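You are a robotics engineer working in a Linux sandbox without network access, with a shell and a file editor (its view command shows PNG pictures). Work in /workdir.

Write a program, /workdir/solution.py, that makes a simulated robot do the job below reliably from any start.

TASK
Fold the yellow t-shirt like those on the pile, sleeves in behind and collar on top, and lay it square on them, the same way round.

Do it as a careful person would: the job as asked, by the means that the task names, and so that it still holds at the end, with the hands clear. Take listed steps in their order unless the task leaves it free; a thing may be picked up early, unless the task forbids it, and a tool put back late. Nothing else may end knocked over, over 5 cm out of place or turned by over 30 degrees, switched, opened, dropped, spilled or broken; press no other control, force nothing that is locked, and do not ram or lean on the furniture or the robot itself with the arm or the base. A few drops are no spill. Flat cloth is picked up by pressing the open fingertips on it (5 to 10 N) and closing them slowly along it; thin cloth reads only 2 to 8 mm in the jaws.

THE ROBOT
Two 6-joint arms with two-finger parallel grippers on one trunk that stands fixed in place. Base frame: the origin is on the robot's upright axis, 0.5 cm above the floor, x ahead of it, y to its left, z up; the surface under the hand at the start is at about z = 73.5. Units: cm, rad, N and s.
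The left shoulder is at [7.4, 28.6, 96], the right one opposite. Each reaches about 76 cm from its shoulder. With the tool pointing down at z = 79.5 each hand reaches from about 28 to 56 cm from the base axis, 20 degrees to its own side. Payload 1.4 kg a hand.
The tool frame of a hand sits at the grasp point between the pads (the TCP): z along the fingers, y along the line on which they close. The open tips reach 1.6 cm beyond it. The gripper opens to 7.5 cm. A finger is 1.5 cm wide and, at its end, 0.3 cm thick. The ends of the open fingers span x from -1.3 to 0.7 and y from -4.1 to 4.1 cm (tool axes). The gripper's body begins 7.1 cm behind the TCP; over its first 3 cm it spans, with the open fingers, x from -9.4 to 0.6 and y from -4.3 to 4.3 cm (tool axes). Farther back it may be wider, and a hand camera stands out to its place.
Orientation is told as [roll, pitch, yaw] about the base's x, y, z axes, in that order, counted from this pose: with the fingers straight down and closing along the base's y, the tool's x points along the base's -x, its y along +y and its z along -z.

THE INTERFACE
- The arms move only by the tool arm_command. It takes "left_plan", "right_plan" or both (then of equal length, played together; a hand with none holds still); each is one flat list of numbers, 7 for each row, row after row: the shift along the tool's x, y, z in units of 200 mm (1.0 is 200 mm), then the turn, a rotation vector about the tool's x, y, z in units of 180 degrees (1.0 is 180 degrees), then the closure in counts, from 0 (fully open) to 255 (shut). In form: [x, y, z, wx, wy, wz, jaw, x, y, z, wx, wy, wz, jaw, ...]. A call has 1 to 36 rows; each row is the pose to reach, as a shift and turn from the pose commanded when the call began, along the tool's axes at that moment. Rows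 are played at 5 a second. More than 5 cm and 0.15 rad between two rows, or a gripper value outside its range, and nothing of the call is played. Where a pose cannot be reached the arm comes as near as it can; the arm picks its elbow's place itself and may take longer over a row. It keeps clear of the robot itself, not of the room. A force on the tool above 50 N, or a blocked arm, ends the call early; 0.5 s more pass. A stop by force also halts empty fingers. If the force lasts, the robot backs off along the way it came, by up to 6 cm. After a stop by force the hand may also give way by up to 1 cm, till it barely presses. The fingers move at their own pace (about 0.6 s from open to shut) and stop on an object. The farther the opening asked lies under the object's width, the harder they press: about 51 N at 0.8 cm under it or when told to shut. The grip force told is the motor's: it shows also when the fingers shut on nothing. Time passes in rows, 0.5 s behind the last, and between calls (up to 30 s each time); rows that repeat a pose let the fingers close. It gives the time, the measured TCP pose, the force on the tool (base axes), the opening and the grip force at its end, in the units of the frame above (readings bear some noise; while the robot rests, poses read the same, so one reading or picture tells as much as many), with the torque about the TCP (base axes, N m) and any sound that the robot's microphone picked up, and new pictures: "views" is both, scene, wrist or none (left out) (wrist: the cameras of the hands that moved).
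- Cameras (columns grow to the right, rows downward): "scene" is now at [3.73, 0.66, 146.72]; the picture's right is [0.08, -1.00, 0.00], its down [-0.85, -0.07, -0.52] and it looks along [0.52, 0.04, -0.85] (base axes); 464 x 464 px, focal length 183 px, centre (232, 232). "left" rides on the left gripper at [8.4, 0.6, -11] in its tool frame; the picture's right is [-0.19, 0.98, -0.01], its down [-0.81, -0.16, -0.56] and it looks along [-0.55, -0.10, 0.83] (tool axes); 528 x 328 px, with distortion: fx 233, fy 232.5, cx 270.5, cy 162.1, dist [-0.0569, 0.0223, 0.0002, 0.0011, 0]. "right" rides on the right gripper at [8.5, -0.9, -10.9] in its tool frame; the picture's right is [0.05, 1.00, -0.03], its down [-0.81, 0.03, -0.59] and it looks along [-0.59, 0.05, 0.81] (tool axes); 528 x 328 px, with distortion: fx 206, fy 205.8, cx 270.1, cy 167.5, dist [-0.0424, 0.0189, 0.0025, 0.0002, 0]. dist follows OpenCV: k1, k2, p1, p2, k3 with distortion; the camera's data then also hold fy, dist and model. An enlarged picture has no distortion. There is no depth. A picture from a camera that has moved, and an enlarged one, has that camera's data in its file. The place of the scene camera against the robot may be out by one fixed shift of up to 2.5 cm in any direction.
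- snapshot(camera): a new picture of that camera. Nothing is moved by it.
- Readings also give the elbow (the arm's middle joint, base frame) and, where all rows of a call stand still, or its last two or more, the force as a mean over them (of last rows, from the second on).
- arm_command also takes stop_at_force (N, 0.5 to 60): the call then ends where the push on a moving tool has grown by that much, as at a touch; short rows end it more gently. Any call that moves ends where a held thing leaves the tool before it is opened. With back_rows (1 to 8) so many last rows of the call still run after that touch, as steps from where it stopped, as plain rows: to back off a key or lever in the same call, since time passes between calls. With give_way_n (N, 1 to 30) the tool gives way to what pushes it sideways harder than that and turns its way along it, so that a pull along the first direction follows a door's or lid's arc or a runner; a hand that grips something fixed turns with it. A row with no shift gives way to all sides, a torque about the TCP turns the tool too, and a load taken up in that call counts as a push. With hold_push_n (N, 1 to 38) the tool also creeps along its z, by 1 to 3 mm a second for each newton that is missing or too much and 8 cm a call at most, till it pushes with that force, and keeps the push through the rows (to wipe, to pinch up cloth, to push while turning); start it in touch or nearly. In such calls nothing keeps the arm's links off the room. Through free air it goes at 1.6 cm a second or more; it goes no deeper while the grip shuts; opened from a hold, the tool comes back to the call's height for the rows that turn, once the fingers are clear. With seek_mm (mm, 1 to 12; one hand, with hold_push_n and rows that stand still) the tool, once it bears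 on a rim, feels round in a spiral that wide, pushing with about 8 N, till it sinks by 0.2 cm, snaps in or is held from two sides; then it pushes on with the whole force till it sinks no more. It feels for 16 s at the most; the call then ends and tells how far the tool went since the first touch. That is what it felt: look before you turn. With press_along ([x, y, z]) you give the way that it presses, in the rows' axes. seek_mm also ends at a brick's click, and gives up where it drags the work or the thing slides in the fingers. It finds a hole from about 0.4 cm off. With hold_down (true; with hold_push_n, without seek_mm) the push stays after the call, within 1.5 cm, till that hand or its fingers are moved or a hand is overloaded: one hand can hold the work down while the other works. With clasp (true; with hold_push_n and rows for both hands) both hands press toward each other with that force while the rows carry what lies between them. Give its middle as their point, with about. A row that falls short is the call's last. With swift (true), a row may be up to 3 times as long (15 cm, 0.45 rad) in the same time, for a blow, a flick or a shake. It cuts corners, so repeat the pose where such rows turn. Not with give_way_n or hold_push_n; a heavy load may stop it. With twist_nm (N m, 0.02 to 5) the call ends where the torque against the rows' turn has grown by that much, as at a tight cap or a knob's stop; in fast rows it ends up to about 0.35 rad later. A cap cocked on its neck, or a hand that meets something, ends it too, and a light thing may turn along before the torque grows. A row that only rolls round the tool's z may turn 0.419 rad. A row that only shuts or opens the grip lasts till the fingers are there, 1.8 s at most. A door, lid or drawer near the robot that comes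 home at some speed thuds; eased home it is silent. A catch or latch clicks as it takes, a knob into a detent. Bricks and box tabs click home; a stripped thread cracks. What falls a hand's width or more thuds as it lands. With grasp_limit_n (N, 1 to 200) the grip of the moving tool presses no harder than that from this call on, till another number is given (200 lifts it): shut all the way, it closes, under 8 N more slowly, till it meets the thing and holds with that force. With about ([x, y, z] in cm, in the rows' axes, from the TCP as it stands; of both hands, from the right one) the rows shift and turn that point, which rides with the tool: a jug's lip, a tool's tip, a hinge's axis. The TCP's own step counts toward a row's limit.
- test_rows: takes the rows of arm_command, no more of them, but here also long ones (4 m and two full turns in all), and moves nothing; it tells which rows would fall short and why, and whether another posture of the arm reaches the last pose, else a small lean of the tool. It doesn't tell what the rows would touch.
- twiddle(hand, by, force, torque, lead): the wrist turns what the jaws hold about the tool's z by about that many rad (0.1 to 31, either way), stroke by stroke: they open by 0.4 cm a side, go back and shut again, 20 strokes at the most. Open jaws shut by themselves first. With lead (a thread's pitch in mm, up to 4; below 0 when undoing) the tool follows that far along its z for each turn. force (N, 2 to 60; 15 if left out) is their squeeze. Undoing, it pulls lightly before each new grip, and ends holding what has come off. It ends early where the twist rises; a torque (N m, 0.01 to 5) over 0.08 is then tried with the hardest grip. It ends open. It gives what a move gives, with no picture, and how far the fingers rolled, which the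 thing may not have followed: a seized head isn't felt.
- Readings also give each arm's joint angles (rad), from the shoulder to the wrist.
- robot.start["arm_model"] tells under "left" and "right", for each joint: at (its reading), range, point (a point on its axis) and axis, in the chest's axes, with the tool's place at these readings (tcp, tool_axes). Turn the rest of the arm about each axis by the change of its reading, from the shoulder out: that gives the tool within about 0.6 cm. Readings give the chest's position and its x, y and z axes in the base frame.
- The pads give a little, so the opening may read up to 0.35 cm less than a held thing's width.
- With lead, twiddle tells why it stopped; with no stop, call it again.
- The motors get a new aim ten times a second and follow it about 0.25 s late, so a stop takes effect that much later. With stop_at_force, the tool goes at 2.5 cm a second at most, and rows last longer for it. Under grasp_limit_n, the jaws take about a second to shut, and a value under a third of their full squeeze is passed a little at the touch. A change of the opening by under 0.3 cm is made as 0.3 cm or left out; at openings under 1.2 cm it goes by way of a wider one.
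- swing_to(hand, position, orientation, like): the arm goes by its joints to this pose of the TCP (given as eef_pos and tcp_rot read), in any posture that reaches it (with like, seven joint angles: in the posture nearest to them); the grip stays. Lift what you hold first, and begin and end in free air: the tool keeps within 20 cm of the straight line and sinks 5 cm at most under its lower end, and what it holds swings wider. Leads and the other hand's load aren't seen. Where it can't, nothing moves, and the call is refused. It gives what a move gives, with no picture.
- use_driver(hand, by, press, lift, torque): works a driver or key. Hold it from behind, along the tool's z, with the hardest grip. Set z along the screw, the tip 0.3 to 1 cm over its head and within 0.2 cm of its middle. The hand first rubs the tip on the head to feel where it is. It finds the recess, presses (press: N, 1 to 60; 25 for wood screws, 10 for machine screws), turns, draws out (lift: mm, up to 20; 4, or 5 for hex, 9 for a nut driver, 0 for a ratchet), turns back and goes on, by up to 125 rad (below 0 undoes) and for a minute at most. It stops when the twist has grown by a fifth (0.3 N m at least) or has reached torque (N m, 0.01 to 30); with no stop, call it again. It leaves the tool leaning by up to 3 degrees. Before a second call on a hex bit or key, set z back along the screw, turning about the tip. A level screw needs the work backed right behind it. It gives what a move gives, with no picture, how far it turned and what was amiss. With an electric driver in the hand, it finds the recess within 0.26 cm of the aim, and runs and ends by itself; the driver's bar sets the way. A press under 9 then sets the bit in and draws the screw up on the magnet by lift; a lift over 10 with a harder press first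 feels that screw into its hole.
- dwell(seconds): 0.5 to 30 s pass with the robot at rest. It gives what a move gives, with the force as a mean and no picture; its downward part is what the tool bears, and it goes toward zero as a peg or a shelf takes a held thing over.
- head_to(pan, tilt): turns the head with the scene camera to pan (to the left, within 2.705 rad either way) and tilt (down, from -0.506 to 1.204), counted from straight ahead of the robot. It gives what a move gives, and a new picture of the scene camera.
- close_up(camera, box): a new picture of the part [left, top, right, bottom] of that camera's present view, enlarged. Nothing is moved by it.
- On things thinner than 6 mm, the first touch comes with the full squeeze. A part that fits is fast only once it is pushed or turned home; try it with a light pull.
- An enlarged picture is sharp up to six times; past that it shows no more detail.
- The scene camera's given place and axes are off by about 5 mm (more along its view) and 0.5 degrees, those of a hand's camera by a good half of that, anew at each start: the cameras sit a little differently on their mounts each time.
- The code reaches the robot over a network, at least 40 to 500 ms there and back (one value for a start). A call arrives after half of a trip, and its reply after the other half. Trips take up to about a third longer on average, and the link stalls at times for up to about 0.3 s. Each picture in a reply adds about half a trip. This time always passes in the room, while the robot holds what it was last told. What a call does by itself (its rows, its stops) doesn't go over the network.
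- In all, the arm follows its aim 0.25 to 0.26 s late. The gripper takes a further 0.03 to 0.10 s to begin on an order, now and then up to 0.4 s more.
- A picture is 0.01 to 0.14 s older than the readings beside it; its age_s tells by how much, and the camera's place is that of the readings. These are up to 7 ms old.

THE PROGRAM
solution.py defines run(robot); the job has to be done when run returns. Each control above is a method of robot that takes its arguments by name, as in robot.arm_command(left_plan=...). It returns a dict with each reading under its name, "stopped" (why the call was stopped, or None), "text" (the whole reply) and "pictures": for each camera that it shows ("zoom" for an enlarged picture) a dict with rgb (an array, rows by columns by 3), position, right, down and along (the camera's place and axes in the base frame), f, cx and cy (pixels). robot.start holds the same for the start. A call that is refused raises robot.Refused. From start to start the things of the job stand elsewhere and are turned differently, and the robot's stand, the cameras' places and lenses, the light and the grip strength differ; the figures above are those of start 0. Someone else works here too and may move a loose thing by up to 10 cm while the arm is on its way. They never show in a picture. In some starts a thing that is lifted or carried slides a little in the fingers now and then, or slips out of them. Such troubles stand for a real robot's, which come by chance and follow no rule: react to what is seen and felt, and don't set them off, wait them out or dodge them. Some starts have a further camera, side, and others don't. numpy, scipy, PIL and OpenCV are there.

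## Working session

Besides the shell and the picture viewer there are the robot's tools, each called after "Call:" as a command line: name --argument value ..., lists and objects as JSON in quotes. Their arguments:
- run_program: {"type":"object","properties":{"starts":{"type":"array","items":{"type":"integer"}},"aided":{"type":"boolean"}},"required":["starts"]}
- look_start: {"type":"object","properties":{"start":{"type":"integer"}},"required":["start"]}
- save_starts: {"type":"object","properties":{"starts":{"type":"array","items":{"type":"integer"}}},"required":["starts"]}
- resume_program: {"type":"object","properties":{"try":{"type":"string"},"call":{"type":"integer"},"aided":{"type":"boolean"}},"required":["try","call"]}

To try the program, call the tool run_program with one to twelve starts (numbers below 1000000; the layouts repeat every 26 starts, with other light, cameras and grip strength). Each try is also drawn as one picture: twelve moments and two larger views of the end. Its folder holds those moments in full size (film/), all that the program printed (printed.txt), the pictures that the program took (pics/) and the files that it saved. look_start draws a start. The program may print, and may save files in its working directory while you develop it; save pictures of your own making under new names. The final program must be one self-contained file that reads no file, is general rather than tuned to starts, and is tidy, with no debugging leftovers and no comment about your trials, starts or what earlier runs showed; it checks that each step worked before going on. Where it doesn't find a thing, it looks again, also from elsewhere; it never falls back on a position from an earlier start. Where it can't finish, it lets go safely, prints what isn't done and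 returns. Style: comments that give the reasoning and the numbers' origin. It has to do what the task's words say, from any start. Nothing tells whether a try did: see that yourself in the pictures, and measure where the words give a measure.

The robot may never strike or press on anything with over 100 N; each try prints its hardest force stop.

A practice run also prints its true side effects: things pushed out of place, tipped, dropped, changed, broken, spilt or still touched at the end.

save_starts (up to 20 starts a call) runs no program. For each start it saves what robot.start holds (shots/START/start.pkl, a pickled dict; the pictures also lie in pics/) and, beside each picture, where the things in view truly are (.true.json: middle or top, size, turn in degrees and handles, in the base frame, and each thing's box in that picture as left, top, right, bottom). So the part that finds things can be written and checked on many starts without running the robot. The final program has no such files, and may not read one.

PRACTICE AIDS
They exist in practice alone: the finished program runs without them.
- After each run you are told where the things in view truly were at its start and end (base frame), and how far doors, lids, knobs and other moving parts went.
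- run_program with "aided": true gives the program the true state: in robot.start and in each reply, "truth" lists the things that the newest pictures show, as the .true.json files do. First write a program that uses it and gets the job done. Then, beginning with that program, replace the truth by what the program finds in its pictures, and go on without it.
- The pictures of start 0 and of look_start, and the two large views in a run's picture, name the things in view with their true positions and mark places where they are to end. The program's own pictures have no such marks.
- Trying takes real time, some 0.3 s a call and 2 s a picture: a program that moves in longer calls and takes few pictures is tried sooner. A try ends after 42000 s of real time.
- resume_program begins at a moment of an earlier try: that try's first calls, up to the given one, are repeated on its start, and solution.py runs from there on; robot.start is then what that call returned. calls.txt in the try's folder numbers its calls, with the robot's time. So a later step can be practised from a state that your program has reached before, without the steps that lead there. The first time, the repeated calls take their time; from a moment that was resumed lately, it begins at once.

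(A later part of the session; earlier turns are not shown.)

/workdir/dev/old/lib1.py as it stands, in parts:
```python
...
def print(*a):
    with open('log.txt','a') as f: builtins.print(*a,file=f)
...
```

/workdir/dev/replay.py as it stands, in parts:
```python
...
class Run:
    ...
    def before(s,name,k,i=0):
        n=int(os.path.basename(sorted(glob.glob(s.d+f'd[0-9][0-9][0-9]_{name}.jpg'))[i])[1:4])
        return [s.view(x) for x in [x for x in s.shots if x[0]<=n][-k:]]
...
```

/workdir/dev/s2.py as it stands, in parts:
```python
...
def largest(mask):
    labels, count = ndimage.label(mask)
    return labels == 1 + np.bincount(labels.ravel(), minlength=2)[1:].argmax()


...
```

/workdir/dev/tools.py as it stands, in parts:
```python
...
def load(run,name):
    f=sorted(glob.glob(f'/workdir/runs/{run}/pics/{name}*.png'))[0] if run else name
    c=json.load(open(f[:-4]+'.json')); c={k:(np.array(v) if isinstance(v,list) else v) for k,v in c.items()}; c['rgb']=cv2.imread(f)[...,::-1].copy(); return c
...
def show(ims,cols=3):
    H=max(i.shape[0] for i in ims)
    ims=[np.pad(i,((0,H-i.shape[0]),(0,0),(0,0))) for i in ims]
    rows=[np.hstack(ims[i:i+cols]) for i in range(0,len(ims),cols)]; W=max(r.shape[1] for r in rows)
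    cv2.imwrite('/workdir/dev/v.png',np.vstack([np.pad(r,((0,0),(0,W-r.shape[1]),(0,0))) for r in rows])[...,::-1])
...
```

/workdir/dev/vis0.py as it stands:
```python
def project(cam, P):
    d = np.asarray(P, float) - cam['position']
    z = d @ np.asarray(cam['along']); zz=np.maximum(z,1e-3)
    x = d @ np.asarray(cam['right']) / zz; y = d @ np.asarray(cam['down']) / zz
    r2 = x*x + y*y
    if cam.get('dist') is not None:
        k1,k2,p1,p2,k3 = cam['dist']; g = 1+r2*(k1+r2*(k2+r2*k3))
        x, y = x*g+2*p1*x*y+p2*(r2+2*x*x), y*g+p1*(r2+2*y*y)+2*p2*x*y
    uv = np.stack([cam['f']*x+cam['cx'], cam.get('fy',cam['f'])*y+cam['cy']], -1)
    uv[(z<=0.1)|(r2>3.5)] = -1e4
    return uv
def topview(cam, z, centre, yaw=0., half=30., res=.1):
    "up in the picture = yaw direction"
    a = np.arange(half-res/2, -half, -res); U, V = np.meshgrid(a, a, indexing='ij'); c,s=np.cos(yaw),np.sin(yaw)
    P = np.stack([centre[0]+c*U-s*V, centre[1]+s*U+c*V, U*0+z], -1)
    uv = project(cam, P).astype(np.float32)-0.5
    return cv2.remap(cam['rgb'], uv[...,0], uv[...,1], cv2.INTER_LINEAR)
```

```bash
cd /workdir/dev; cat s1.py s2.py
```

```text
"""Fold the yellow t-shirt like those on the pile and lay it on them.

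Lengths are in cm, angles in rad, forces in N.  Places on the shirt are (u, v):
u from the hem toward the collar, v to the left of that direction.
"""
import re

import cv2
import numpy as np
from scipy import ndimage
from scipy.optimize import least_squares

HANDS = ('left', 'right')
SIDE = {'left': 1, 'right': -1}
UP = np.array([0., 0., 1.])
TIP = np.array([-.3, 0., 1.6])  # the middle between the fingertips, in the tool's axes
OPEN = 7.5
HELD = .1  # empty jaws read 0, one layer of the shirt 0.2
PILE_RIM = 3.  # the height at which the upper of two folded shirts is widest


class Failed(Exception):
    """A step did not work and could not be made good."""


class Again(Failed):
    """A step did not work, but may after a new look."""


# ---------------------------------------------------------------- geometry

def rot(vector):
    return cv2.Rodrigues(np.asarray(vector, float))[0]


def rotvec(matrix):
    return cv2.Rodrigues(matrix)[0].ravel()


def wrap(angle):
    return (angle + np.pi) % (2 * np.pi) - np.pi


def tool(yaw, tilt=0., roll=0.):
    """The tool's axes; a positive tilt leans the fingertips toward the yaw's direction."""
    return rot([0, 0, yaw]) @ rot([0, -tilt, 0]) @ rot([roll, 0, 0]) @ np.diag([-1., 1., -1.])


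def inward(hand, ahead, tilt):
    """Jaws that close along `ahead`, the wrist leaning out to its own side and so clear of the other hand."""
    return tool(ahead - SIDE[hand] * np.pi / 2, tilt)


def read_pose(reading, hand):
    roll, pitch, yaw = reading[hand + '_tcp_rot']
    return np.array(reading[hand + '_eef_pos'], float), tool(yaw, -pitch, roll)


def steps(was, then, pace, turn_pace):
    """Even steps from one (place, axes, numbers...) of each hand to the next."""
    turns = {hand: rotvec(was[hand][1].T @ then[hand][1]) for hand in was}
    count = 1 + int(max(max(np.linalg.norm(then[hand][0] - was[hand][0]) / pace, np.linalg.norm(turns[hand]) / turn_pace)
                        for hand in was))
    for t in np.arange(1, count + 1) / count:
        yield {hand: tuple(a @ rot(turns[hand] * t) if np.ndim(a) == 2 else a + (b - a) * t
                           for a, b in zip(was[hand], then[hand])) for hand in was}


class Frame:
    """A level frame: its origin, and the direction of its u axis."""

    def __init__(self, origin, yaw):
        self.origin, self.yaw = np.array(origin, float), yaw
        self.axes = rot(UP * yaw)
        self.u, self.v = self.axes[:, 0], self.axes[:, 1]

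    def at(self, u, v=0., z=0.):
        return self.origin + self.axes @ [u, v, z]

    def local(self, points):
        return (points - self.origin) @ self.axes

    def toward(self, other, part):
        return Frame(self.origin + part * (other.origin - self.origin), self.yaw + part * wrap(other.yaw - self.yaw))

    def near(self, other, distance, angle):
        return np.linalg.norm((other.origin - self.origin)[:2]) < distance and abs(wrap(other.yaw - self.yaw)) < angle


# ---------------------------------------------------------------- the arms

class Arm:
    """One arm's kinematics, with what calibration finds wrong in its readings."""

    STIFFNESS = 100. * np.array([80, 80, 80, 20, 10, 10])  # N cm/rad: a push's force over the joints' lag
    # Kept off the joints' stops; the elbow farther, as a straight arm cannot press or give way.
    MARGIN = np.array([.05, .05, .42, .06, .05, .06])

    def __init__(self, start, hand):
        model = start['arm_model'][hand]
        self.hand = hand
        self.real = [i for i, (low, high) in enumerate(model['range']) if high > low]
        self.home, self.range, points, axes = (np.array(model[key], float)[self.real]
                                               for key in ('at', 'range', 'point', 'axis'))
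        chest, turn = np.array(start['chest position']), np.array(start['chest axes'])
        self.points = points @ turn + chest
        self.axes = axes @ turn / np.linalg.norm(axes, axis=1)[:, None]
        self.tcp = np.array(model['tcp']) @ turn + chest
        self.tool_axes = rot(rotvec((np.array(model['tool_axes']) @ turn).T @ tool(0))) @ tool(0)
        self.error = np.zeros(15)  # the joints' zeros (6), the base's shift (3), the camera's shift and turn (6)
        self.margin = self.MARGIN + [0, 0, 0, .2, 0, 0]  # wider while the wrist's zero is unknown
        self.rest(start, start[hand + '_opening'])

    def correct(self, error):
        self.error, self.margin = error, self.MARGIN
        self.wish = (*self.fingertips(self.guess), *self.wish[2:])

    def rest(self, reading, opening):
        """Go on from where the arm stands."""
        self.guess = self.angles(reading)
        self.aim = (*read_pose(reading, self.hand), opening)  # the last command, from which the rows count
        self.wish = (*self.fingertips(self.guess), opening, 0.)  # what that command was to bring about

    def angles(self, reading):
        return np.array(reading[self.hand + '_joint angles'])[self.real]

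    def bearing(self, point):
        x, y, _ = point - self.points[0]
        return np.arctan2(y, x)

    def twist(self, point, turn):
        """About how far the wrist is rolled from the middle of its range in this pose."""
        return wrap(np.arctan2(-turn[0, 1], turn[1, 1]) - self.bearing(point))

    def chain(self, angles):
        """The TCP, the tool's axes and the Jacobian at the fingertips."""
        turn, shift, points, axes = np.eye(3), np.zeros(3), [], []
        for point, axis, angle in zip(self.points, self.axes, angles - self.home):
            points.append(turn @ point + shift)
            axes.append(turn @ axis)
            turn = turn @ rot(axis * angle)
            shift = points[-1] - turn @ point
        tcp, turn, axes = turn @ self.tcp + shift, turn @ self.tool_axes, np.array(axes)
        return tcp, turn, np.hstack([np.cross(axes, tcp + turn @ TIP - points), axes]).T

    def fingertips(self, angles):
        """Where the fingertips truly are at these readings, and the tool's true axes."""
        tcp, turn, _ = self.chain(angles + self.error[:6])
        return tcp + turn @ TIP + self.error[6:9], turn

    def solve(self, tip, turn, press=0.):
        """Joint readings that put the fingertips at `tip`, leaning the tool only as far as reach demands."""
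        zero = self.error[:6]
        low = self.range[:, 0] - np.minimum(zero, 0) + self.margin  # the stops bind readings and true angles alike
        high = self.range[:, 1] - np.maximum(zero, 0) - self.margin
        weight = np.diag([1, 1, 1, 3, 3, 3])  # a lean of 1 rad weighs as much as a miss of 3 cm

        def miss(angles):
            at, now = self.fingertips(angles)
            return weight @ np.r_[at - tip, rotvec(now @ turn.T)]

        fit = least_squares(miss, np.clip(self.guess, low + .01, high - .01), lambda angles: weight @ self.chain(angles + zero)[2],
                            bounds=(low, high), xtol=1e-4, ftol=1e-3, gtol=1e-3, max_nfev=60)
        if np.linalg.norm(fit.fun[:3]) > 1.5:
            raise Failed(f'the {self.hand} hand cannot reach {np.round(tip)}')
        self.guess = fit.x
        return fit.x - press * fit.jac[2] / self.STIFFNESS  # soft joints press by being aimed past the touch

    def aim_for(self, wish):
        tip, turn, opening, press = self.wish = wish
        return (*self.chain(self.solve(tip, turn, press))[:2], opening)


class Hands:
    """Moves the fingertips in true (calibrated) coordinates."""

    def __init__(self, robot):
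        self.robot = robot
        self.reading = dict(robot.start)
        self.arm = {hand: Arm(robot.start, hand) for hand in HANDS}

    def where(self, hand):
        return self.arm[hand].fingertips(self.arm[hand].angles(self.reading))

    def gap(self, hand):
        return self.reading[hand + '_opening']

    def move(self, ways, pace=4.5):
        """Follow, for each hand, equally many (tip, axes, opening[, press]), at `pace` cm a row at the most."""
        aims = []
        for stage in zip(*ways.values()):
            was = {hand: self.arm[hand].wish for hand in ways}
            for wishes in steps(was, {hand: (*wish, 0.)[:4] for hand, wish in zip(ways, stage)}, pace, .135):
                aims.append({hand: self.arm[hand].aim_for(wishes[hand]) for hand in ways})
        shortfalls = 0
        while aims:
            rows = [{hand: self.arm[hand].aim for hand in ways}]
            for aim in aims:
                rows += steps(rows[-1], aim, 4.95, .148)  # the limits of a row
            played = rows[1:37]
            reply = self.play(played)
            short = re.search(r'out of reach.*?row (\d+)', reply['text'])  # such a row is the call's last
            if short:
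                played, shortfalls = played[:int(short[1])], shortfalls + 1
            if reply['stopped'] or shortfalls > 6:
                for hand in ways:
                    self.arm[hand].rest(reply, played[0][hand][2])
                raise Again(f'a move ended early: {reply["stopped"] or "out of reach"}')
            for hand, aim in played[-1].items():
                self.arm[hand].aim = aim
            aims = rows[1 + len(played):]

    def go(self, poses):
        """Travel through free air, turning each wrist the way that stays inside its range."""
        ways = {}
        for hand, pose in poses.items():
            arm = self.arm[hand]
            twists = [arm.twist(*end[:2]) for end in (arm.wish, pose)]
            middle = (arm.wish[0] + pose[0]) / 2
            turn = arm.wish[1] @ rot(rotvec(arm.wish[1].T @ pose[1]) / 2)
            ways[hand] = [(middle, turn if np.ptp(twists) < 2 else tool(arm.bearing(middle) + np.mean(twists), .1), pose[2]), pose]
        self.move(ways)

    def play(self, rows):
        plans = {}
        for hand in rows[0]:
            origin, axes, _ = self.arm[hand].aim
            plans[hand + '_plan'] = [float(x) for tcp, turn, opening in (row[hand] for row in rows) for x in (
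                *(tcp - origin) @ axes / 20, *rotvec(axes.T @ turn) / np.pi, np.clip(255 * (1 - opening / OPEN), 0, 255))]
        reply = self.robot.arm_command(**plans)
        self.reading.update(reply)
        return reply

    def look(self, hand):
        return View(self.robot.snapshot(camera=hand)['pictures'][hand], self.reading, self.arm[hand])


# ---------------------------------------------------------------- seeing

def largest(mask):
    labels, count = ndimage.label(mask)
    return labels == 1 + np.bincount(labels.ravel(), minlength=2)[1:].argmax()


class View:
    """A picture of a hand's camera, with its pixels sorted by colour."""

    def __init__(self, picture, reading, arm):
        self.arm, self.angles = arm, arm.angles(reading)
        tcp, turn = read_pose(reading, arm.hand)
        self.mount = ((np.array(picture['position']) - tcp) @ turn,
                      turn.T @ np.array([picture[key] for key in ('right', 'down', 'along')]).T)
        self.lens = np.array([[picture['f'], 0, picture['cx'] - .5],
                              [0, picture.get('fy', picture['f']), picture['cy'] - .5], [0, 0, 1]])
        self.distortion = np.array(picture.get('dist', np.zeros(5)), float)
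        self.rgb = np.asarray(picture['rgb'])
        gripper = self.gripper(reading[arm.hand + '_opening'])
        self.clear = ndimage.binary_erosion(~gripper, iterations=9, border_value=1)
        # Ratios of the channels do not mind shade, and the grey gripper gives the colour cast.
        logs = np.log(cv2.GaussianBlur(self.rgb.astype(np.float32), (0, 0), .8) + 4)
        red, yellow = (x - np.median(x[gripper]) for x in (logs[..., 0] - logs[..., 1], logs[..., 1] - logs[..., 2]))
        core = largest((yellow > .3) & (red < .35) & self.clear)  # the shirt reads over 0.4, wood 0.2, the table below 0
        level = np.median(yellow[core]) if core.any() else 1.
        printed = (red > .35) & (red + yellow > .45)  # the red print on the chest
        self.shirt = (yellow > .52 * level) & (red < .35) | printed
        self.pile = (yellow - red > .15) & (red < -.24) & (yellow < .15)  # the teal shirt on top
        self.shade = logs[..., 1]

    def gripper(self, opening):
        """The pixels of the fingers and the gripper's body, from their stated measures."""
        finger = [(x, opening / 2 + y, z) for z, xs, ys in ((1.8, (-1.5, .9), (0, .5)), (-7.1, (-9.4, .9), (-.2, 2.6)))
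                  for x in xs for y in ys]
        body = [(x, y, z) for x in (-9.4, .6) for y in (-6, 6) for z in (-6.4, -10)]
        mask = np.zeros(self.rgb.shape[:2], np.uint8)
        for corners in (np.array(finger), np.array(finger) * [1, -1, 1], np.array(body)):
            pixels, seen = self.pixels((corners - self.mount[0]) @ self.mount[1])
            cv2.fillConvexPoly(mask, cv2.convexHull(np.int32(pixels[seen])), 1)
        return mask > 0

    def pixels(self, points):
        """Pixels of points given in the camera's axes, and which of them the lens model covers."""
        depth = np.maximum(points[..., 2], 1e-3)
        x, y = (np.clip(points[..., i] / depth, -3, 3) for i in (0, 1))
        r = x * x + y * y
        k1, k2, p1, p2, k3 = self.distortion
        gain = 1 + r * (k1 + r * (k2 + r * k3))
        bent = np.stack([x * gain + 2 * p1 * x * y + p2 * (r + 2 * x * x),
                         y * gain + 2 * p2 * x * y + p1 * (r + 2 * y * y)], -1)
        return bent @ self.lens[:2, :2] + self.lens[:2, 2], r < 3.5

    def rays(self, pixels):
        flat = cv2.undistortPoints(np.float64(pixels).reshape(-1, 1, 2), self.lens, self.distortion)[:, 0]
        return np.c_[flat, np.ones(len(flat))]

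    def camera(self, error=None):
        """The camera's true place and axes."""
        error = self.arm.error if error is None else error
        tcp, turn, _ = self.arm.chain(self.angles + error[:6])
        return tcp + error[6:9] + turn @ (self.mount[0] + error[9:12]), turn @ rot(error[12:]) @ self.mount[1]

    def sample(self, layer, points):
        """What a layer of this picture shows at a grid of points; 0 outside the picture."""
        place, axes = self.camera()
        pixels, seen = self.pixels((points - place) @ axes)
        pixels[~seen] = -9
        return cv2.remap(np.float32(layer), np.float32(pixels), None, cv2.INTER_LINEAR)

    def outline(self):
        """Rays to the shirt's edge, as far as the picture shows it."""
        shirt = largest(ndimage.binary_opening(self.shirt & self.clear, iterations=2))
        if shirt.sum() < 2000:
            return np.zeros((0, 3))
        edge = max(cv2.findContours(np.uint8(shirt), cv2.RETR_EXTERNAL, cv2.CHAIN_APPROX_NONE)[0], key=len)[::4, 0]
        edge = edge[ndimage.binary_erosion(self.clear, iterations=3)[edge[:, 1], edge[:, 0]]]
        return self.rays(edge) if len(edge) else np.zeros((0, 3))


def on_level(camera, rays, height):
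    """Where a camera's rays meet a level plane, and at what depth."""
    rays = rays @ camera[1].T
    depth = (height - camera[0][2]) / np.minimum(rays[:, 2], -.1)
    return camera[0] + rays * depth[:, None], depth


class Cut:
    """The outline of a t-shirt that lies flat."""

    # Half of it, as measured in a picture from above: hem corner, armpit, the cuff's two ends, top of the armhole,
    # foot, tip and dip of the collar.  Calibration fits its size and every corner anew.
    HALF = np.array([(0, 15.2), (23.3, 15.3), (21.9, 19), (30.5, 24.3), (35.7, 15.5), (39.1, 6.9), (40.4, 5.2), (39.3, 2.3)])

    def __init__(self, half=HALF):
        self.half = half
        self.corners = np.r_[half, half[::-1] * [1, -1]]
        self.length, self.side = half[-1, 0], half[:2, 1].mean()

    def outside(self, points):
        """How far points (u, v) lie outside the outline; negative inside."""
        edges = np.roll(self.corners, -1, 0) - self.corners
        off = points[:, None, :2] - self.corners
        off -= np.clip((off * edges).sum(2) / (edges * edges).sum(1), 0, 1)[..., None] * edges
        nearest = (off * off).sum(2).argmin(1)
        off, edge = off[np.arange(len(points)), nearest], edges[nearest]
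        return np.hypot(*off.T) * np.sign(edge[:, 0] * off[:, 1] - edge[:, 1] * off[:, 0])

    def place(self, points, yaws, guess=None):
        """The frame (origin mid-hem) in which this outline best fits the edge points, tried from several yaws."""
        fits = []
        for yaw in yaws:
            frame = guess or Frame(Frame(np.percentile(points, (10, 90), axis=0).mean(0), yaw).at(-self.length / 2), yaw)
            for reach in (8, 8, 4, 4, 2, 2, 1, 1, .5, .5):
                local = frame.local(points)
                miss = self.outside(local)
                du, dv = ((self.outside(local + step) - miss) / .01 for step in np.eye(3)[:2] * .01)
                trust = (1 + (miss / reach) ** 2) ** -.5 * (np.hypot(du, dv) < 1.1)
                slope = np.c_[du, dv, dv * local[:, 0] - du * local[:, 1]]
                u, v, turn = np.linalg.lstsq(slope * trust[:, None], miss * trust, rcond=None)[0]
                frame = Frame(frame.at(u, v), frame.yaw + turn)
            fits.append((np.minimum(np.abs(self.outside(frame.local(points))), 4).mean(), frame))
        return min(fits, key=lambda fit: fit[0])[1]


def adjust(views, height):
    """Fit both arms' errors and the flat shirt's place, height and cut to its outline in all the views.

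    The readings come from the motors and can be 10 degrees and 3 cm out; one shirt seen from many postures shows by
    how much.  Returns the two errors, the shirt's frame, its cut, and each view's median miss in pixels.
    """
    # What each unknown may be expected to be out by.  The wrist's joints are the loose ones; every view has some play.
    arm_spread = np.r_[[.02] * 3, .1, .06, .06, [2.5] * 3, [.25] * 3, [.005] * 3, 1.]
    shirt_spread = np.r_[20, 20, 1.5, .5, .05, [.3] * Cut.HALF.size]
    spread = np.r_[arm_spread, arm_spread, shirt_spread, [.005] * (6 * len(views))]
    shirt_part = 2 * len(arm_spread) + np.arange(len(shirt_spread))
    outlines = [view.outline() for view in views]
    rough = np.concatenate([on_level(view.camera(), rays, height)[0] for view, rays in zip(views, outlines)])
    first = Cut().place(rough[::5], np.arange(0, 2 * np.pi, np.pi / 6))

    def shirt_of(x):
        return Frame(first.origin + x[:3], first.yaw + x[3]), Cut((Cut.HALF + x[5:].reshape(-1, 2)) * (1 + x[4]))

    def misses(view, rays, x):
        frame, cut = shirt_of(x[16:-6])
        points, depth = on_level(view.camera(x[:15] + np.r_[x[-6:], np.zeros(9)]), rays, frame.origin[2])
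        return cut.outside(frame.local(points)) * view.lens[0, 0] / depth + x[15]  # x[15]: blur shifts the edge

    scaled = np.zeros(len(spread))
    for reach in (30, 20, 12, 8, 5, 3, 2, 1.5, 1, 1):  # pixels; what misses by more counts ever less
        normal, pull, left = 2 * np.eye(len(spread)), 2 * scaled, []
        for i, (view, rays) in enumerate(zip(views, outlines)):
            own = np.r_[16 * HANDS.index(view.arm.hand) + np.arange(16), shirt_part, shirt_part[-1] + 1 + 6 * i + np.arange(6)]
            x = (scaled * spread)[own]
            miss = misses(view, rays, x)
            slope = np.array([misses(view, rays, x + step) - miss for step in np.diag(spread[own] * 1e-5)]) / 1e-5
            trust = (np.abs(slope).max(0) < 1e3) / (1 + (miss / reach) ** 2)
            normal[np.ix_(own, own)] += slope * trust @ slope.T
            pull[own] += slope * trust @ miss
            left.append(np.median(np.abs(miss)))
        scaled -= np.linalg.solve(normal, pull)
    found = scaled * spread
    return (found[:15], found[16:31]), *shirt_of(found[shirt_part]), np.array(left)


class Plan:
    """A level plane as several views show it, square by square, with the patch that one garment covers."""

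    CELL = .15

    def __init__(self, views, middle, half, garment='shirt', agreement=.7):
        ticks = np.arange(half, -half, -self.CELL)
        self.views, self.middle, self.garment = views, middle, garment
        self.points = middle + np.dstack([*np.meshgrid(ticks, ticks, indexing='ij'), np.zeros((len(ticks),) * 2)])
        clear = [view.sample(view.clear, self.points) > .99 for view in views]
        votes = sum(view.sample(getattr(view, garment), self.points) * mask for view, mask in zip(views, clear))
        self.seen = np.any(clear, axis=0)
        # What stands above the plane falls elsewhere in each view, so the views must agree.
        self.patch = ndimage.binary_fill_holes(largest(ndimage.binary_opening(votes > agreement * sum(clear), iterations=2)))
        self.inside = self.points[self.patch]
        self.area = len(self.inside) * self.CELL ** 2

    def edge(self):
        return self.points[self.patch & ~ndimage.binary_erosion(self.patch) & ndimage.binary_erosion(self.seen, iterations=3)][::3]

    def long_way(self, about):
        """The direction of the patch's length, of the two the one nearer to a given one."""
        x, y = np.linalg.eigh(np.cov(self.inside[:, :2].T))[1][:, 1]
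        return about + wrap(2 * (np.arctan2(y, x) - about)) / 2

    def change(self, view, near, radius):
        """The area round a point in which a new view contradicts the patch, by more than parallax could."""
        points = self.points
        counts = (view.sample(view.clear, points) > .99) & self.seen & (np.linalg.norm((points - near)[..., :2], axis=2) < radius)
        garment = getattr(view, self.garment)
        gone = (ndimage.distance_transform_edt(self.patch, self.CELL) > 1.5) & (view.sample(garment | view.shirt, points) < .5)
        come = (ndimage.distance_transform_edt(~self.patch, self.CELL) > 2.5) & (view.sample(garment, points) > .5)
        return (counts & (gone | come)).sum() * self.CELL ** 2


def reach(points, axis, sign, across):
    """How far a patch's points go along an axis (0: u, 1: v), one way, at a place on the other axis."""
    off = np.abs(points[:, 1 - axis] - across)
    return sign * (sign * points[off < off.min() + .3, axis]).max()


class Block:
    """The rectangle of a folded garment: its frame (origin in the middle), length and width."""

    def __init__(self, plan, yaw):
        points = plan.inside

        # Of the turns near the expected one, the right one makes the patch's profiles sharpest.
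        def sharpness(turn):
            local = Frame(points.mean(0), turn).local(points[::3])
            return sum(np.square(np.histogram(local[:, i], np.arange(-40, 40, .47))[0], dtype=float).sum() for i in (0, 1))

        self.frame = Frame(points.mean(0), max(yaw + np.arange(-.6, .6, .013), key=sharpness))
        for _ in range(2):
            self.points = self.frame.local(points)
            sides = [self.border(1, sign) for sign in (-1, 1)]
            self.frame = Frame(self.frame.origin, self.frame.yaw + np.mean([np.polyfit(*side, 1)[0] for side in sides]))
        self.points = self.frame.local(points)
        ends = np.array([[np.median(self.border(axis, sign)[1]) for sign in (-1, 1)] for axis in (0, 1)])
        self.frame = Frame(self.frame.at(*ends.mean(1)), self.frame.yaw)
        self.points = self.frame.local(points)
        self.length, self.width = ends[:, 1] - ends[:, 0] + plan.CELL

    def border(self, axis, sign):
        places = np.linspace(*np.percentile(self.points[:, 1 - axis], (10, 90)), 15)
        return places, np.array([reach(self.points, axis, sign, across) for across in places])


def collar_scores(plan, block):
    """For each side of a folded shirt, from +u to the left, how dark the arcs of a collar's seams show there."""
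    angle, radius = np.meshgrid(np.linspace(-1, 1, 40), np.arange(2, 8, .1))
    scores = []
    for quarter, half in enumerate((block.length / 2, block.width / 2) * 2):
        frame = Frame(block.frame.at(0, 0, .7), block.frame.yaw + quarter * np.pi / 2)  # the top bulges over the rim
        arcs = frame.origin + np.dstack([half - radius * np.cos(angle), radius * np.sin(angle), 0 * angle]) @ frame.axes.T
        darkest = []
        for view in plan.views:
            shade, clear = (np.array([view.sample(layer, arcs + frame.v * v) for v in (-.5, 0, .5)])
                            for layer in (view.shade, view.clear & getattr(view, plan.garment)))
            dips = ndimage.gaussian_filter1d(shade, 6, axis=1) - ndimage.gaussian_filter1d(shade, 1.5, axis=1)
            darkest.append(np.median(dips * (ndimage.minimum_filter1d(clear, 21, axis=1) > .5), axis=2).max())
        scores.append(np.mean(darkest))
    return np.array(scores)
```

```bash
cd /workdir/dev; cat dbg.py sum.sh crop.py mk.sh ed.py replay.py; ./sum.sh 020 'PILE|SHIRT' | cut -c1-900
```

```text
# ======== development only
import pickle, time, traceback, builtins, os
np.set_printoptions(precision=1, suppress=True, linewidth=200)
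def log(*a):
    with open('log.txt','a') as f: builtins.print(*a,file=f)
class Spy:
    def __init__(s,robot): s.r=robot; s.start=robot.start; s.Refused=robot.Refused; s.n=0; s.rec=[]; s.t0=time.time(); s.cam=robot.start.get('pictures',{}).get('scene')
    def __getattr__(s,name):
        def f(**kw):
            r=getattr(s.r,name)(**kw); s.n+=1
            tag='/'.join([x.name for x in traceback.extract_stack() if x.name not in('f','move','play')][-2:])
            s.rec.append({**{k:v for k,v in r.items() if k!='pictures'},'n':s.n,'tag':tag,'call':name,'kw':{k:v for k,v in kw.items() if 'plan' not in k}})
            if name=='arm_command':
                o=f'{s.n} {tag} [{time.time()-s.t0:.0f}s t={r["time"]}] {r["stopped"] or ""}'
                for h in HANDS:
                    if h+'_plan' in kw:
                        a=JOB.arm[h]; p,R=a.fingertips(a.angles(r)); o+=f" |{h[0]} {p-UP*getattr(JOB,'table',0)} lean{np.degrees(np.arccos(-R[2,2])):.0f} lev{np.degrees(R[2,1]):.0f} F{np.array(r[h+'_ft_force'])} o{r[h+'_opening']}"
                log(o,[l for l in r['text'].split('\n') if not l.startswith(('left_','right_','time','chest','head')) and 'times;' not in l and 'allow a turn' not in l] or '')
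            return r
        return f
def peek(job,name,P=(45,0),half=30):
    s=job.robot
    if 'head pan, tilt' not in job.reading: return
    if s.cam is None: s.cam=s.snapshot(camera='scene')['pictures']['scene']
    c=s.cam; d=np.array([*P[:2],job.table])-c['position']; z=d@c['along']; u,v=c['f']*(d@c['right'])/z+c['cx'],c['f']*(d@c['down'])/z+c['cy']; r=half*c['f']/z
    r=s.close_up(camera='scene',box=[int(max(0,u-r)),int(max(0,v-r)),int(min(464,u+r)),int(min(464,v+r))])
    keep(job,name,r['pictures']['zoom']['rgb'])
def keep(job,name,im): cv2.imwrite(f'd{job.robot.n:03d}_{name}.jpg',np.uint8(np.clip(im,0,255))[...,::-1])
def mark(job,name):
    pickle.dump({'n':job.robot.n,'aim':{h:job.arm[h].aim for h in HANDS},'error':{h:job.arm[h].error for h in HANDS},'table':job.table,'half':job.cut.half},open(f'mark_{name}.pkl','wb')); log('MARK',name,job.robot.n)
def draw(job,name,plan,pts=()):
    num=0; den=1e-9
    for v in plan.views:
        w=(v.sample(v.clear,plan.points)>.99)/np.linalg.norm(plan.points-v.camera()[0],axis=2)**8*40.**8; num=num+v.sample(v.rgb,plan.points)*w[...,None]; den=den+w
    im=np.uint8(num/den[...,None]).copy()
    cv2.drawContours(im,cv2.findContours(np.uint8(plan.patch),cv2.RETR_EXTERNAL,cv2.CHAIN_APPROX_NONE)[0],-1,(255,255,255),1)
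    for p in pts: cv2.drawMarker(im,tuple(int(round(x)) for x in ((plan.points[0,0]-p)/plan.CELL)[1::-1]),(255,0,0),0,7,1)
    keep(job,name,im)
def run(robot):
    global JOB,VAR
    spy=Spy(robot)
    VAR=STARTS.get(tuple(robot.start['left_eef_pos'][:2]),-1) if 'arm_model' in robot.start else -1
    try:
        JOB=Job(spy); JOB.work(); JOB.aside('right')
    except Exception as e:
        log(traceback.format_exc()); print('EXC',repr(e))
    pickle.dump(spy.rec,open('log.pkl','wb')); pickle.dump({k:v for k,v in robot.start.items() if k!='pictures'},open('start.pkl','wb'))
STARTS= {(26.86, 4.27): 0, (32.57, 7.96): 1, (35.49, 16.42): 2, (30.75, 13.39): 3, (31.64, 28.26): 4, (30.54, 13.29): 5, (30.35, 13.64): 6, (24.93, 10.76): 7, (26.92, 4.16): 8, (31.41, 10.91): 9, (34.96, 18.08): 10, (35.11, 18.19): 11, (32.19, 8.54): 12, (36.13, 15.66): 13, (26.75, 4.66): 14, (35.78, 16.88): 15, (31.4, 11.17): 16, (32.13, 9.55): 17, (35.4, 17.77): 18, (32.23, 8.47): 19, (36.18, 15.88): 20, (30.84, 12.51): 21, (32.55, 7.9): 22, (29.97, 14.63): 23, (28.6, 17.53): 24, (29.91, 14.93): 25}
for d in $(ls -d ../runs/$1_start* | sort -V); do echo -n "${d##*start}: "; grep -hE '^[A-Z]{3,} ' $d/log.txt | grep -vE "^(MARK|SHIRT${2:+|$2})" | sed -E 's/([0-9]\.[0-9])[0-9]+/\1/g; s/  +/ /g' | tr '\n' ';'; grep -c 'out of reach,' $d/log.txt; done
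from replay import *
import sys
ims=[]
for name,half in [(n,15) for n in sys.argv[3:]]:
  for d in sorted(glob.glob(f'/workdir/runs/{sys.argv[1]}_start*')):
    f=glob.glob(d+f'/d*_{name}.jpg'); im=np.zeros((240,240,3),np.uint8)
    if f:
        im=cv2.imread(f[-1])[...,::-1]; m=largest(im[...,1].astype(int)-im[...,2]>35); r,c=np.int32(ndimage.center_of_mass(m)); h=int(half/.15); im=np.pad(im,((h,h),(h,h),(0,0)))[r:r+2*h,c:c+2*h]; im=cv2.resize(im,(240,240),interpolation=cv2.INTER_CUBIC)
    cv2.putText(im,d.split('start')[-1],(3,14),0,.5,(255,0,0),1); ims.append(im)
show(ims,int(sys.argv[2]))
#!/bin/bash
cd /workdir/dev; cat s1.py s2.py s3.py dbg.py $* > ../solution.py; python -m py_compile ../solution.py
def sub(f,a,b,n=1):
    s=open(f).read(); assert s.count(a)>=1,(f,a); assert n!=1 or s.count(a)==1,('many',a); open(f,'w').write(s.replace(a,b))
def between(f,a,b,new):
    s=open(f).read(); i=s.index(a); j=s.index(b,i) if b else len(s); open(f,'w').write(s[:i]+new+s[j:])
import glob,json,pickle,os
for f in ('s1.py','s2.py'): exec(open('/workdir/dev/'+f).read())
from tools import show
np.set_printoptions(precision=2,suppress=True,linewidth=200)
class Run:
    def __init__(s,name):
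        s.d=f'/workdir/runs/{name}/'; s.start=pickle.load(open(s.d+'start.pkl','rb')); s.rec=pickle.load(open(s.d+'log.pkl','rb'))
        s.arm={h:Arm(s.start,h) for h in HANDS}
        m=pickle.load(open(sorted(glob.glob(s.d+'mark_*.pkl'))[0],'rb')); s.table=m['table']; s.cut=Cut(m['half'])
        for h in HANDS: s.arm[h].error=m['error'][h]
        s.shots=[]; reading=dict(s.start)
        files={h:sorted(glob.glob(s.d+f'pics/*_{h}.png'))[1:] for h in HANDS}
        for r in s.rec:
            if r['call']=='arm_command': reading={**reading,**r}
            if r['call']=='snapshot' and r['kw']['camera'] in HANDS: s.shots.append((r['n'],r['tag'],r['kw']['camera'],files[r['kw']['camera']].pop(0),reading))
    def view(s,shot):
        n,tag,h,f,reading=shot; c=json.load(open(f[:-4]+'.json')); c['rgb']=cv2.imread(f)[...,::-1].copy(); return View(c,reading,s.arm[h])
    def before(s,name,k,i=0):
        n=int(os.path.basename(sorted(glob.glob(s.d+f'd[0-9][0-9][0-9]_{name}.jpg'))[i])[1:4])
        return [s.view(x) for x in [x for x in s.shots if x[0]<=n][-k:]]
def picture(plan):
    return np.uint8(np.dstack([plan.share(lambda v:v.rgb[...,i]) for i in range(3)])).copy()
def dot(im,plan,p,col=(255,0,0)): cv2.drawMarker(im,tuple(int(round(x)) for x in ((plan.points[0,0]-p)/plan.CELL)[1::-1]),col,0,7,1)
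26: EDGES [-7.6 -7. -6.8 8.5 8.9 7.7];OVER 2.5;BUNDLE 17.4 16.0 -7.2;RETRY {'right': 46};RETRY {'right': 45};AGAIN lay_on_pile the shirt has moved;BUNDLE 17.0 16.6 -15.8;GRIP [-0.9 0.2 0.2] 60;PLACED 19.1 17.0 [1.2 1. ] -3.8;0
27: EDGES [-7.8 -7.6 -7.6 9. 8.9 8.3];OVER 3.3;BUNDLE 19.3 17.8 5.5;GRIP [-1.7 -0.1 -0.5] 61;PLACED 18.4 17.2 [-0.6 -1.1] -8.5;0
28: EDGES [-8.5 -8. -6.7 9.7 9.1 8.2];OVER 3.2;BUNDLE 18.5 19.1 3.9;GRIP [-2.1 -0.1 -0.7] 68;PLACED 17.7 17.7 [ 0.7 -0. ] -6.6;0
29: EDGES [-6.9 -7. -6.8 9. 9.5 9.1];OVER 2.2;BUNDLE 19.1 17.7 1.5;GRIP [-1.7 -0.3 -0.4] 76;PLACED 17.6 16.9 [-1.1 -1.5] -1.0;0
34: EDGES [-6.5 -6. -5. 8. 9. 9.4];OVER 3.3;BUNDLE 17.4 15.1 2.4;GRIP [-1.7 -0.4 -1.9] 81;PLACED 17.8 15.4 [-0. -0.3] -0.4;0
35: EDGES [-7.4 -7.1 -7.2 8.8 9.6 9. ];OVER 0.1;BUNDLE 17.1 16.9 3.8;RETRY {'right': 46};GRIP [-1.1 -0.5 -0.9] 53;PLACED 19.5 18.1 [ 2.9 -0.5] 10.9;0
41: EDGES [-8.3 -8.4 -7.5 9. 9.4 8.7];OVER 2.5;BUNDLE 18.7 19.1 1.1;GRIP [-1.2 -0. 0.1] 65;PLACED 18.0 19.2 [ 0. -0.3] -1.2;0
42: EDGES [-6.7 -6.9 -6.5 8.1 9.5 9.1];OVER 3.0;BUNDLE 20.0 16.6 3.0;GRIP [-1.3 -0.3 -0.5] 81;PLACED 18.3 16.5 [-1.3 -0.5] -1.1;0
48: EDGES [-8.6 -7.9 -6.8 9.6 9.4 8.7];OVER 2.4;BUNDLE 17.9 18.5 1.3;GRIP [-0.8 -0.1 -0.2] 86;PLACED 18.2 17.0 [-0.3 -0.2] 0.3;0
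50: EDGES [-9.2 -7.3 -6.3 9.8 9.5 8.4];OVER 1.1;BUNDLE 17.8 18.5 1.2;GRIP [-1.1 0.1 -0.6] 86;PLACED 17.9 15.6 [ 0.4 -0.6] -2.0;0
```

```bash
cd /workdir/dev; python crop.py 020 5 bundle placed; grep -h 'change' ../runs/020_start*/log.txt | awk '{printf "%.0f ", $2}'; ls ../runs/020_start26 ../runs/020_start26/film; ls ../runs | tail -30
```

```text
0 0 0 0 0 0 0 0 0 0 0 7 20 0 2 0 0 0 0 0 0 0 0 0 0 0 5 0 0 0 0 0 0 0 0 0 0 0 7 0 0 0 0 0 0 0 0 0 0 0 5 0 0 0 0 0 0 1 0 0 0 1 4 0 0 0 0 0 0 0 0 0 0 0 1 4 0 0 0 0 0 0 0 0 0 0 0 7 0 0 0 0 0 0 0 0 0 0 0 4 0 0 0 0 0 0 0 0 1 2 0 3 0 0 0 0 0 0 0 0 0 0 0 3 ../runs/020_start26:
calls.txt
d049_pile.jpg
d064_turned.jpg
d083_laid.jpg
d093_over_left.jpg
d094_over_right.jpg
d101_strip.jpg
d116_strip2.jpg
d126_over_left.jpg
d127_over_right.jpg
d135_bundle.jpg
d135_bundlez.jpg
d142_pile.jpg
d174_pile.jpg
d187_down.jpg
d194_placed.jpg
film
film.png
log.pkl
log.txt
mark_bundle.pkl
mark_laid.pkl
mark_placed.pkl
mark_strip.pkl
mark_strip2.pkl
mark_turned.pkl
pics
printed.txt
solution.py
start.pkl

../runs/020_start26/film:
00_0s.png
01_19s.png
02_37s.png
03_55s.png
04_71s.png
05_96s.png
06_116s.png
07_140s.png
08_168s.png
09_199s.png
10_239s.png
11_270s.png
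018_start10
018_start11
018_start12
018_start14
018_start15
018_start17
018_start18
018_start21
018_start8
018_start9
019_start13
019_start14
019_start15
019_start16
019_start18
019_start19
019_start20
019_start23
019_start8
019_start9
020_start26
020_start27
020_start28
020_start29
020_start34
020_start35
020_start41
020_start42
020_start48
020_start50
```

View /workdir/dev/v.png

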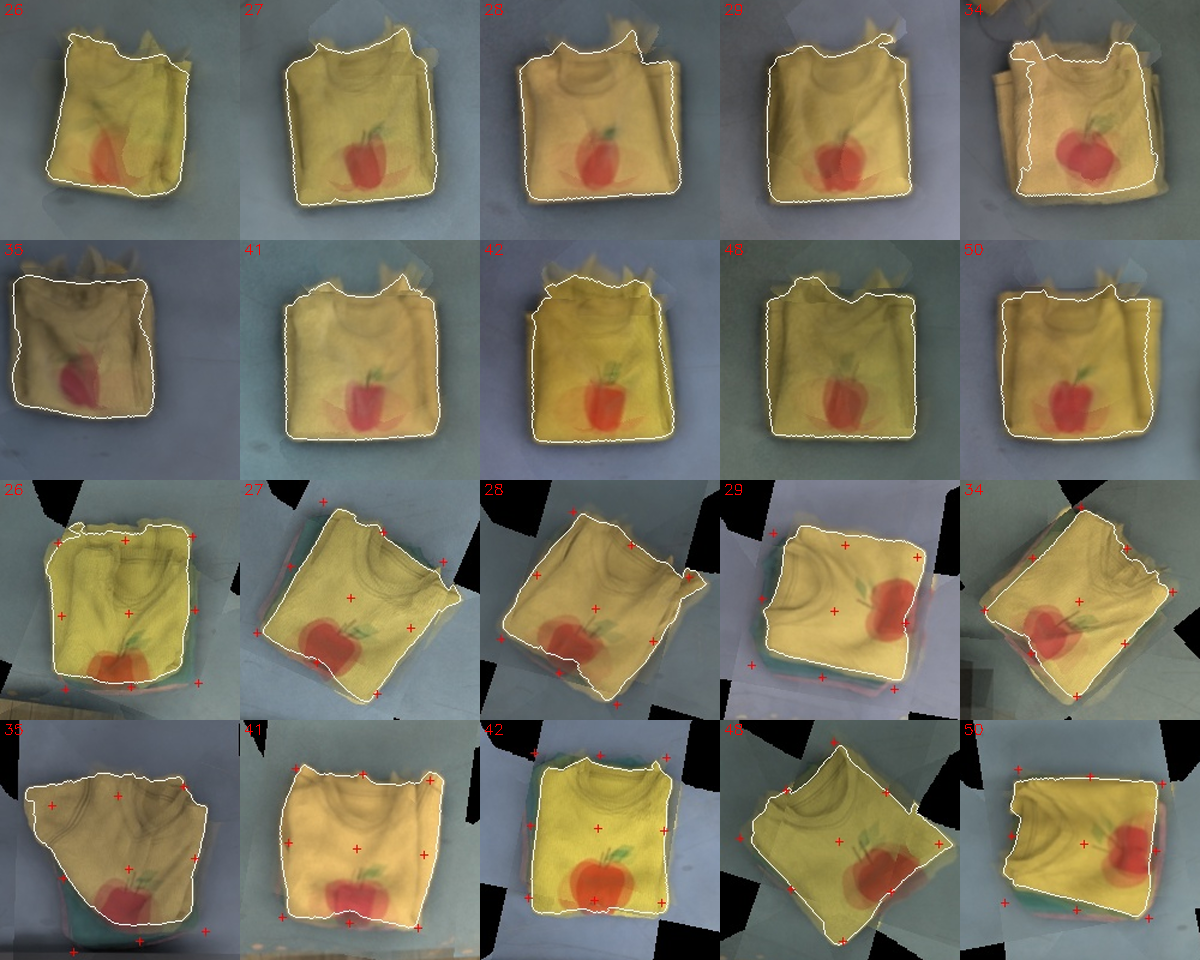

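```bash
cd /workdir/dev; python -c "
import cv2
im=cv2.imread('../runs/020_start27/film.png'); print(im.shape)
"; cat ../runs/020_start27/printed.txt | head; tail -5 ../runs/020_start27/calls.txt
```

```text
(1000, 1280, 3)
159 238.0 s arm_command
160 238.1 s snapshot
161 241.5 s arm_command
162 241.6 s snapshot
163 246.9 s arm_command
```

View /workdir/runs/020_start27/film.png

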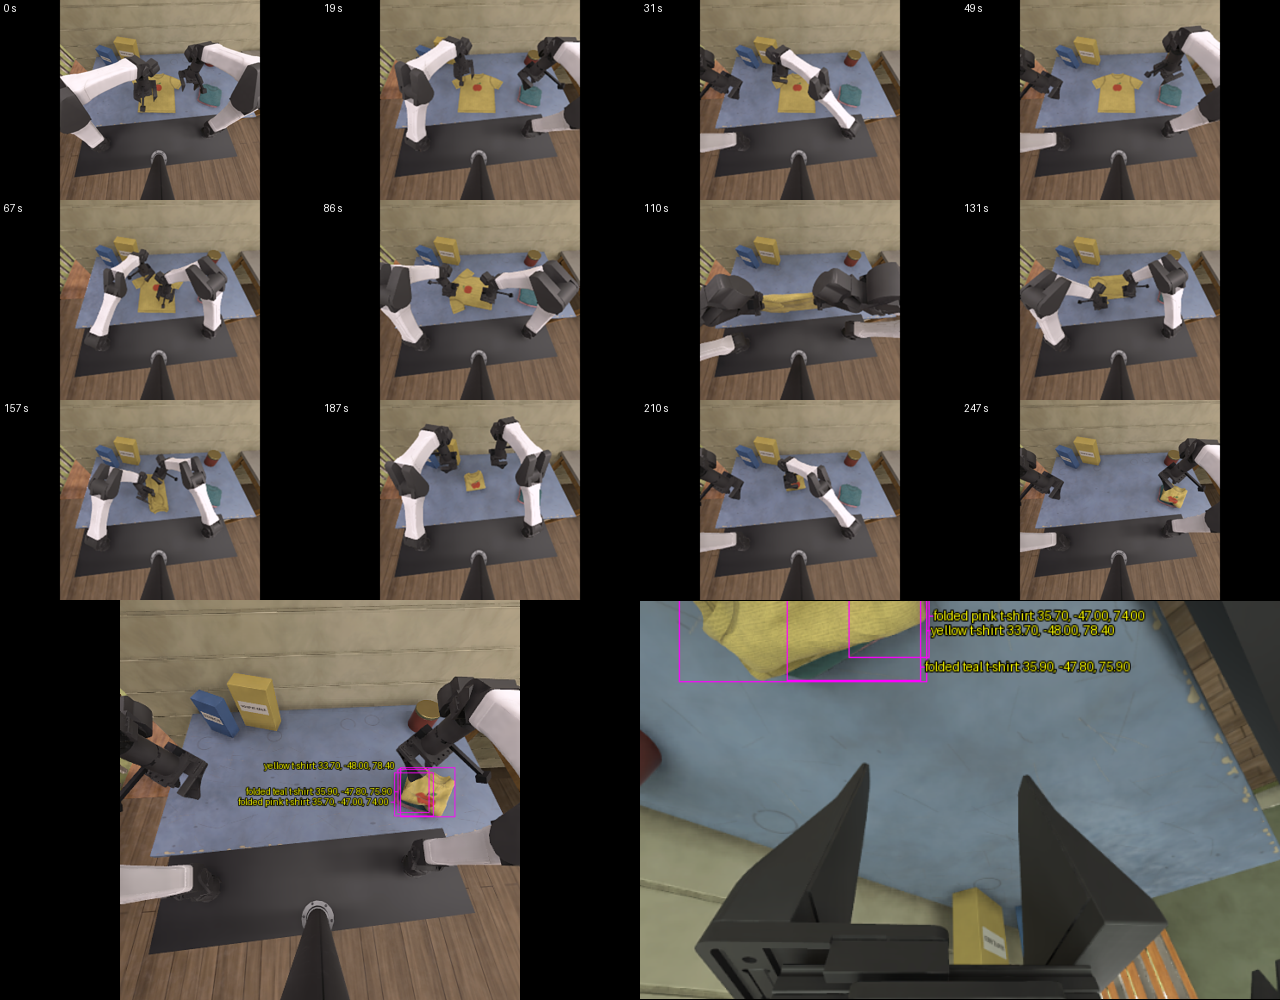

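```bash
cd /workdir; ls; f=$(ls shots/0/pics/*.true.json | head -1); python - <<E
import json,glob
for t in json.load(open(sorted(glob.glob('/workdir/shots/0/pics/*scene*.true.json'))[0])):
    print(t)
E
ls runs/020_start27/pics | tail -8; ls runs/020_start27/pics | grep -c true
```

```text
__pycache__
dev
pics
runs
shots
solution.py
start0
time_s
things
183_right.json
183_right.png
186_right.json
186_right.png
189_right.json
189_right.png
191_right.json
191_right.png
0
```

```bash
cd /workdir/dev; cat v.py tools.py | head -60; python - <<E
from replay import *
ims=[]
for s in (26,27,28,34,35,41):
    r=Run(f'020_start{s}')
    for v in r.before('placed',3):
        m=largest(v.shirt&v.clear); y,x=np.int32(ndimage.center_of_mass(m)); im=np.pad(v.rgb,((110,110),(110,110),(0,0)))[y:y+220,x:x+220].copy(); cv2.putText(im,str(s),(3,14),0,.5,(255,0,0),1); ims.append(im)
show(ims,6)
E
```

```text
import sys; from tools import *
# v.py cols H pattern...
ims=[]
for pat in sys.argv[3:]:
    for f in sorted(glob.glob('/workdir/runs/'+pat)):
        im=cv2.imread(f)[...,::-1]; H=int(sys.argv[2]); im=cv2.resize(im,(int(im.shape[1]*H/im.shape[0]),H),interpolation=cv2.INTER_AREA if H<im.shape[0] else cv2.INTER_CUBIC)
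        cv2.putText(im,f.split('start')[-1][:-4],(3,12),0,0.42,(255,0,0),1); ims.append(im)
show(ims,int(sys.argv[1]))
import glob,os
exec(open('/workdir/dev/lib0.py').read()); exec(open('/workdir/dev/vis0.py').read())
def load(run,name):
    f=sorted(glob.glob(f'/workdir/runs/{run}/pics/{name}*.png'))[0] if run else name
    c=json.load(open(f[:-4]+'.json')); c={k:(np.array(v) if isinstance(v,list) else v) for k,v in c.items()}; c['rgb']=cv2.imread(f)[...,::-1].copy(); return c
def grid(im,res,step=5):
    im=im.copy(); n=im.shape[0]; h=n//2; k=int(round(step/res))
    for i in range(h%k,n,k):
        for j in range(h%k,n,k): cv2.drawMarker(im,(i,j),(255,0,0) if i==h and j==h else (255,255,255),0,5,1)
    return im
def show(ims,cols=3):
    H=max(i.shape[0] for i in ims)
    ims=[np.pad(i,((0,H-i.shape[0]),(0,0),(0,0))) for i in ims]
    rows=[np.hstack(ims[i:i+cols]) for i in range(0,len(ims),cols)]; W=max(r.shape[1] for r in rows)
    cv2.imwrite('/workdir/dev/v.png',np.vstack([np.pad(r,((0,0),(0,W-r.shape[1]),(0,0))) for r in rows])[...,::-1])
def pics(run,kind): return [os.path.basename(f)[:-4] for f in sorted(glob.glob(f'/workdir/runs/{run}/pics/*_{kind}.png'))]
def raw(run,name,H=300,crop=None):
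    im=cv2.imread(glob.glob(f'/workdir/runs/{run}/{name if "/" in name else "pics/"+name}*.png')[0])[...,::-1]
    if crop: im=im[crop[1]:crop[3],crop[0]:crop[2]]
    im=cv2.resize(im,(int(im.shape[1]*H/im.shape[0]),H),interpolation=cv2.INTER_AREA if H<im.shape[0] else cv2.INTER_CUBIC)
    cv2.putText(im,run.split('start')[-1]+' '+name,(3,12),0,0.4,(255,0,0),1); return im
```

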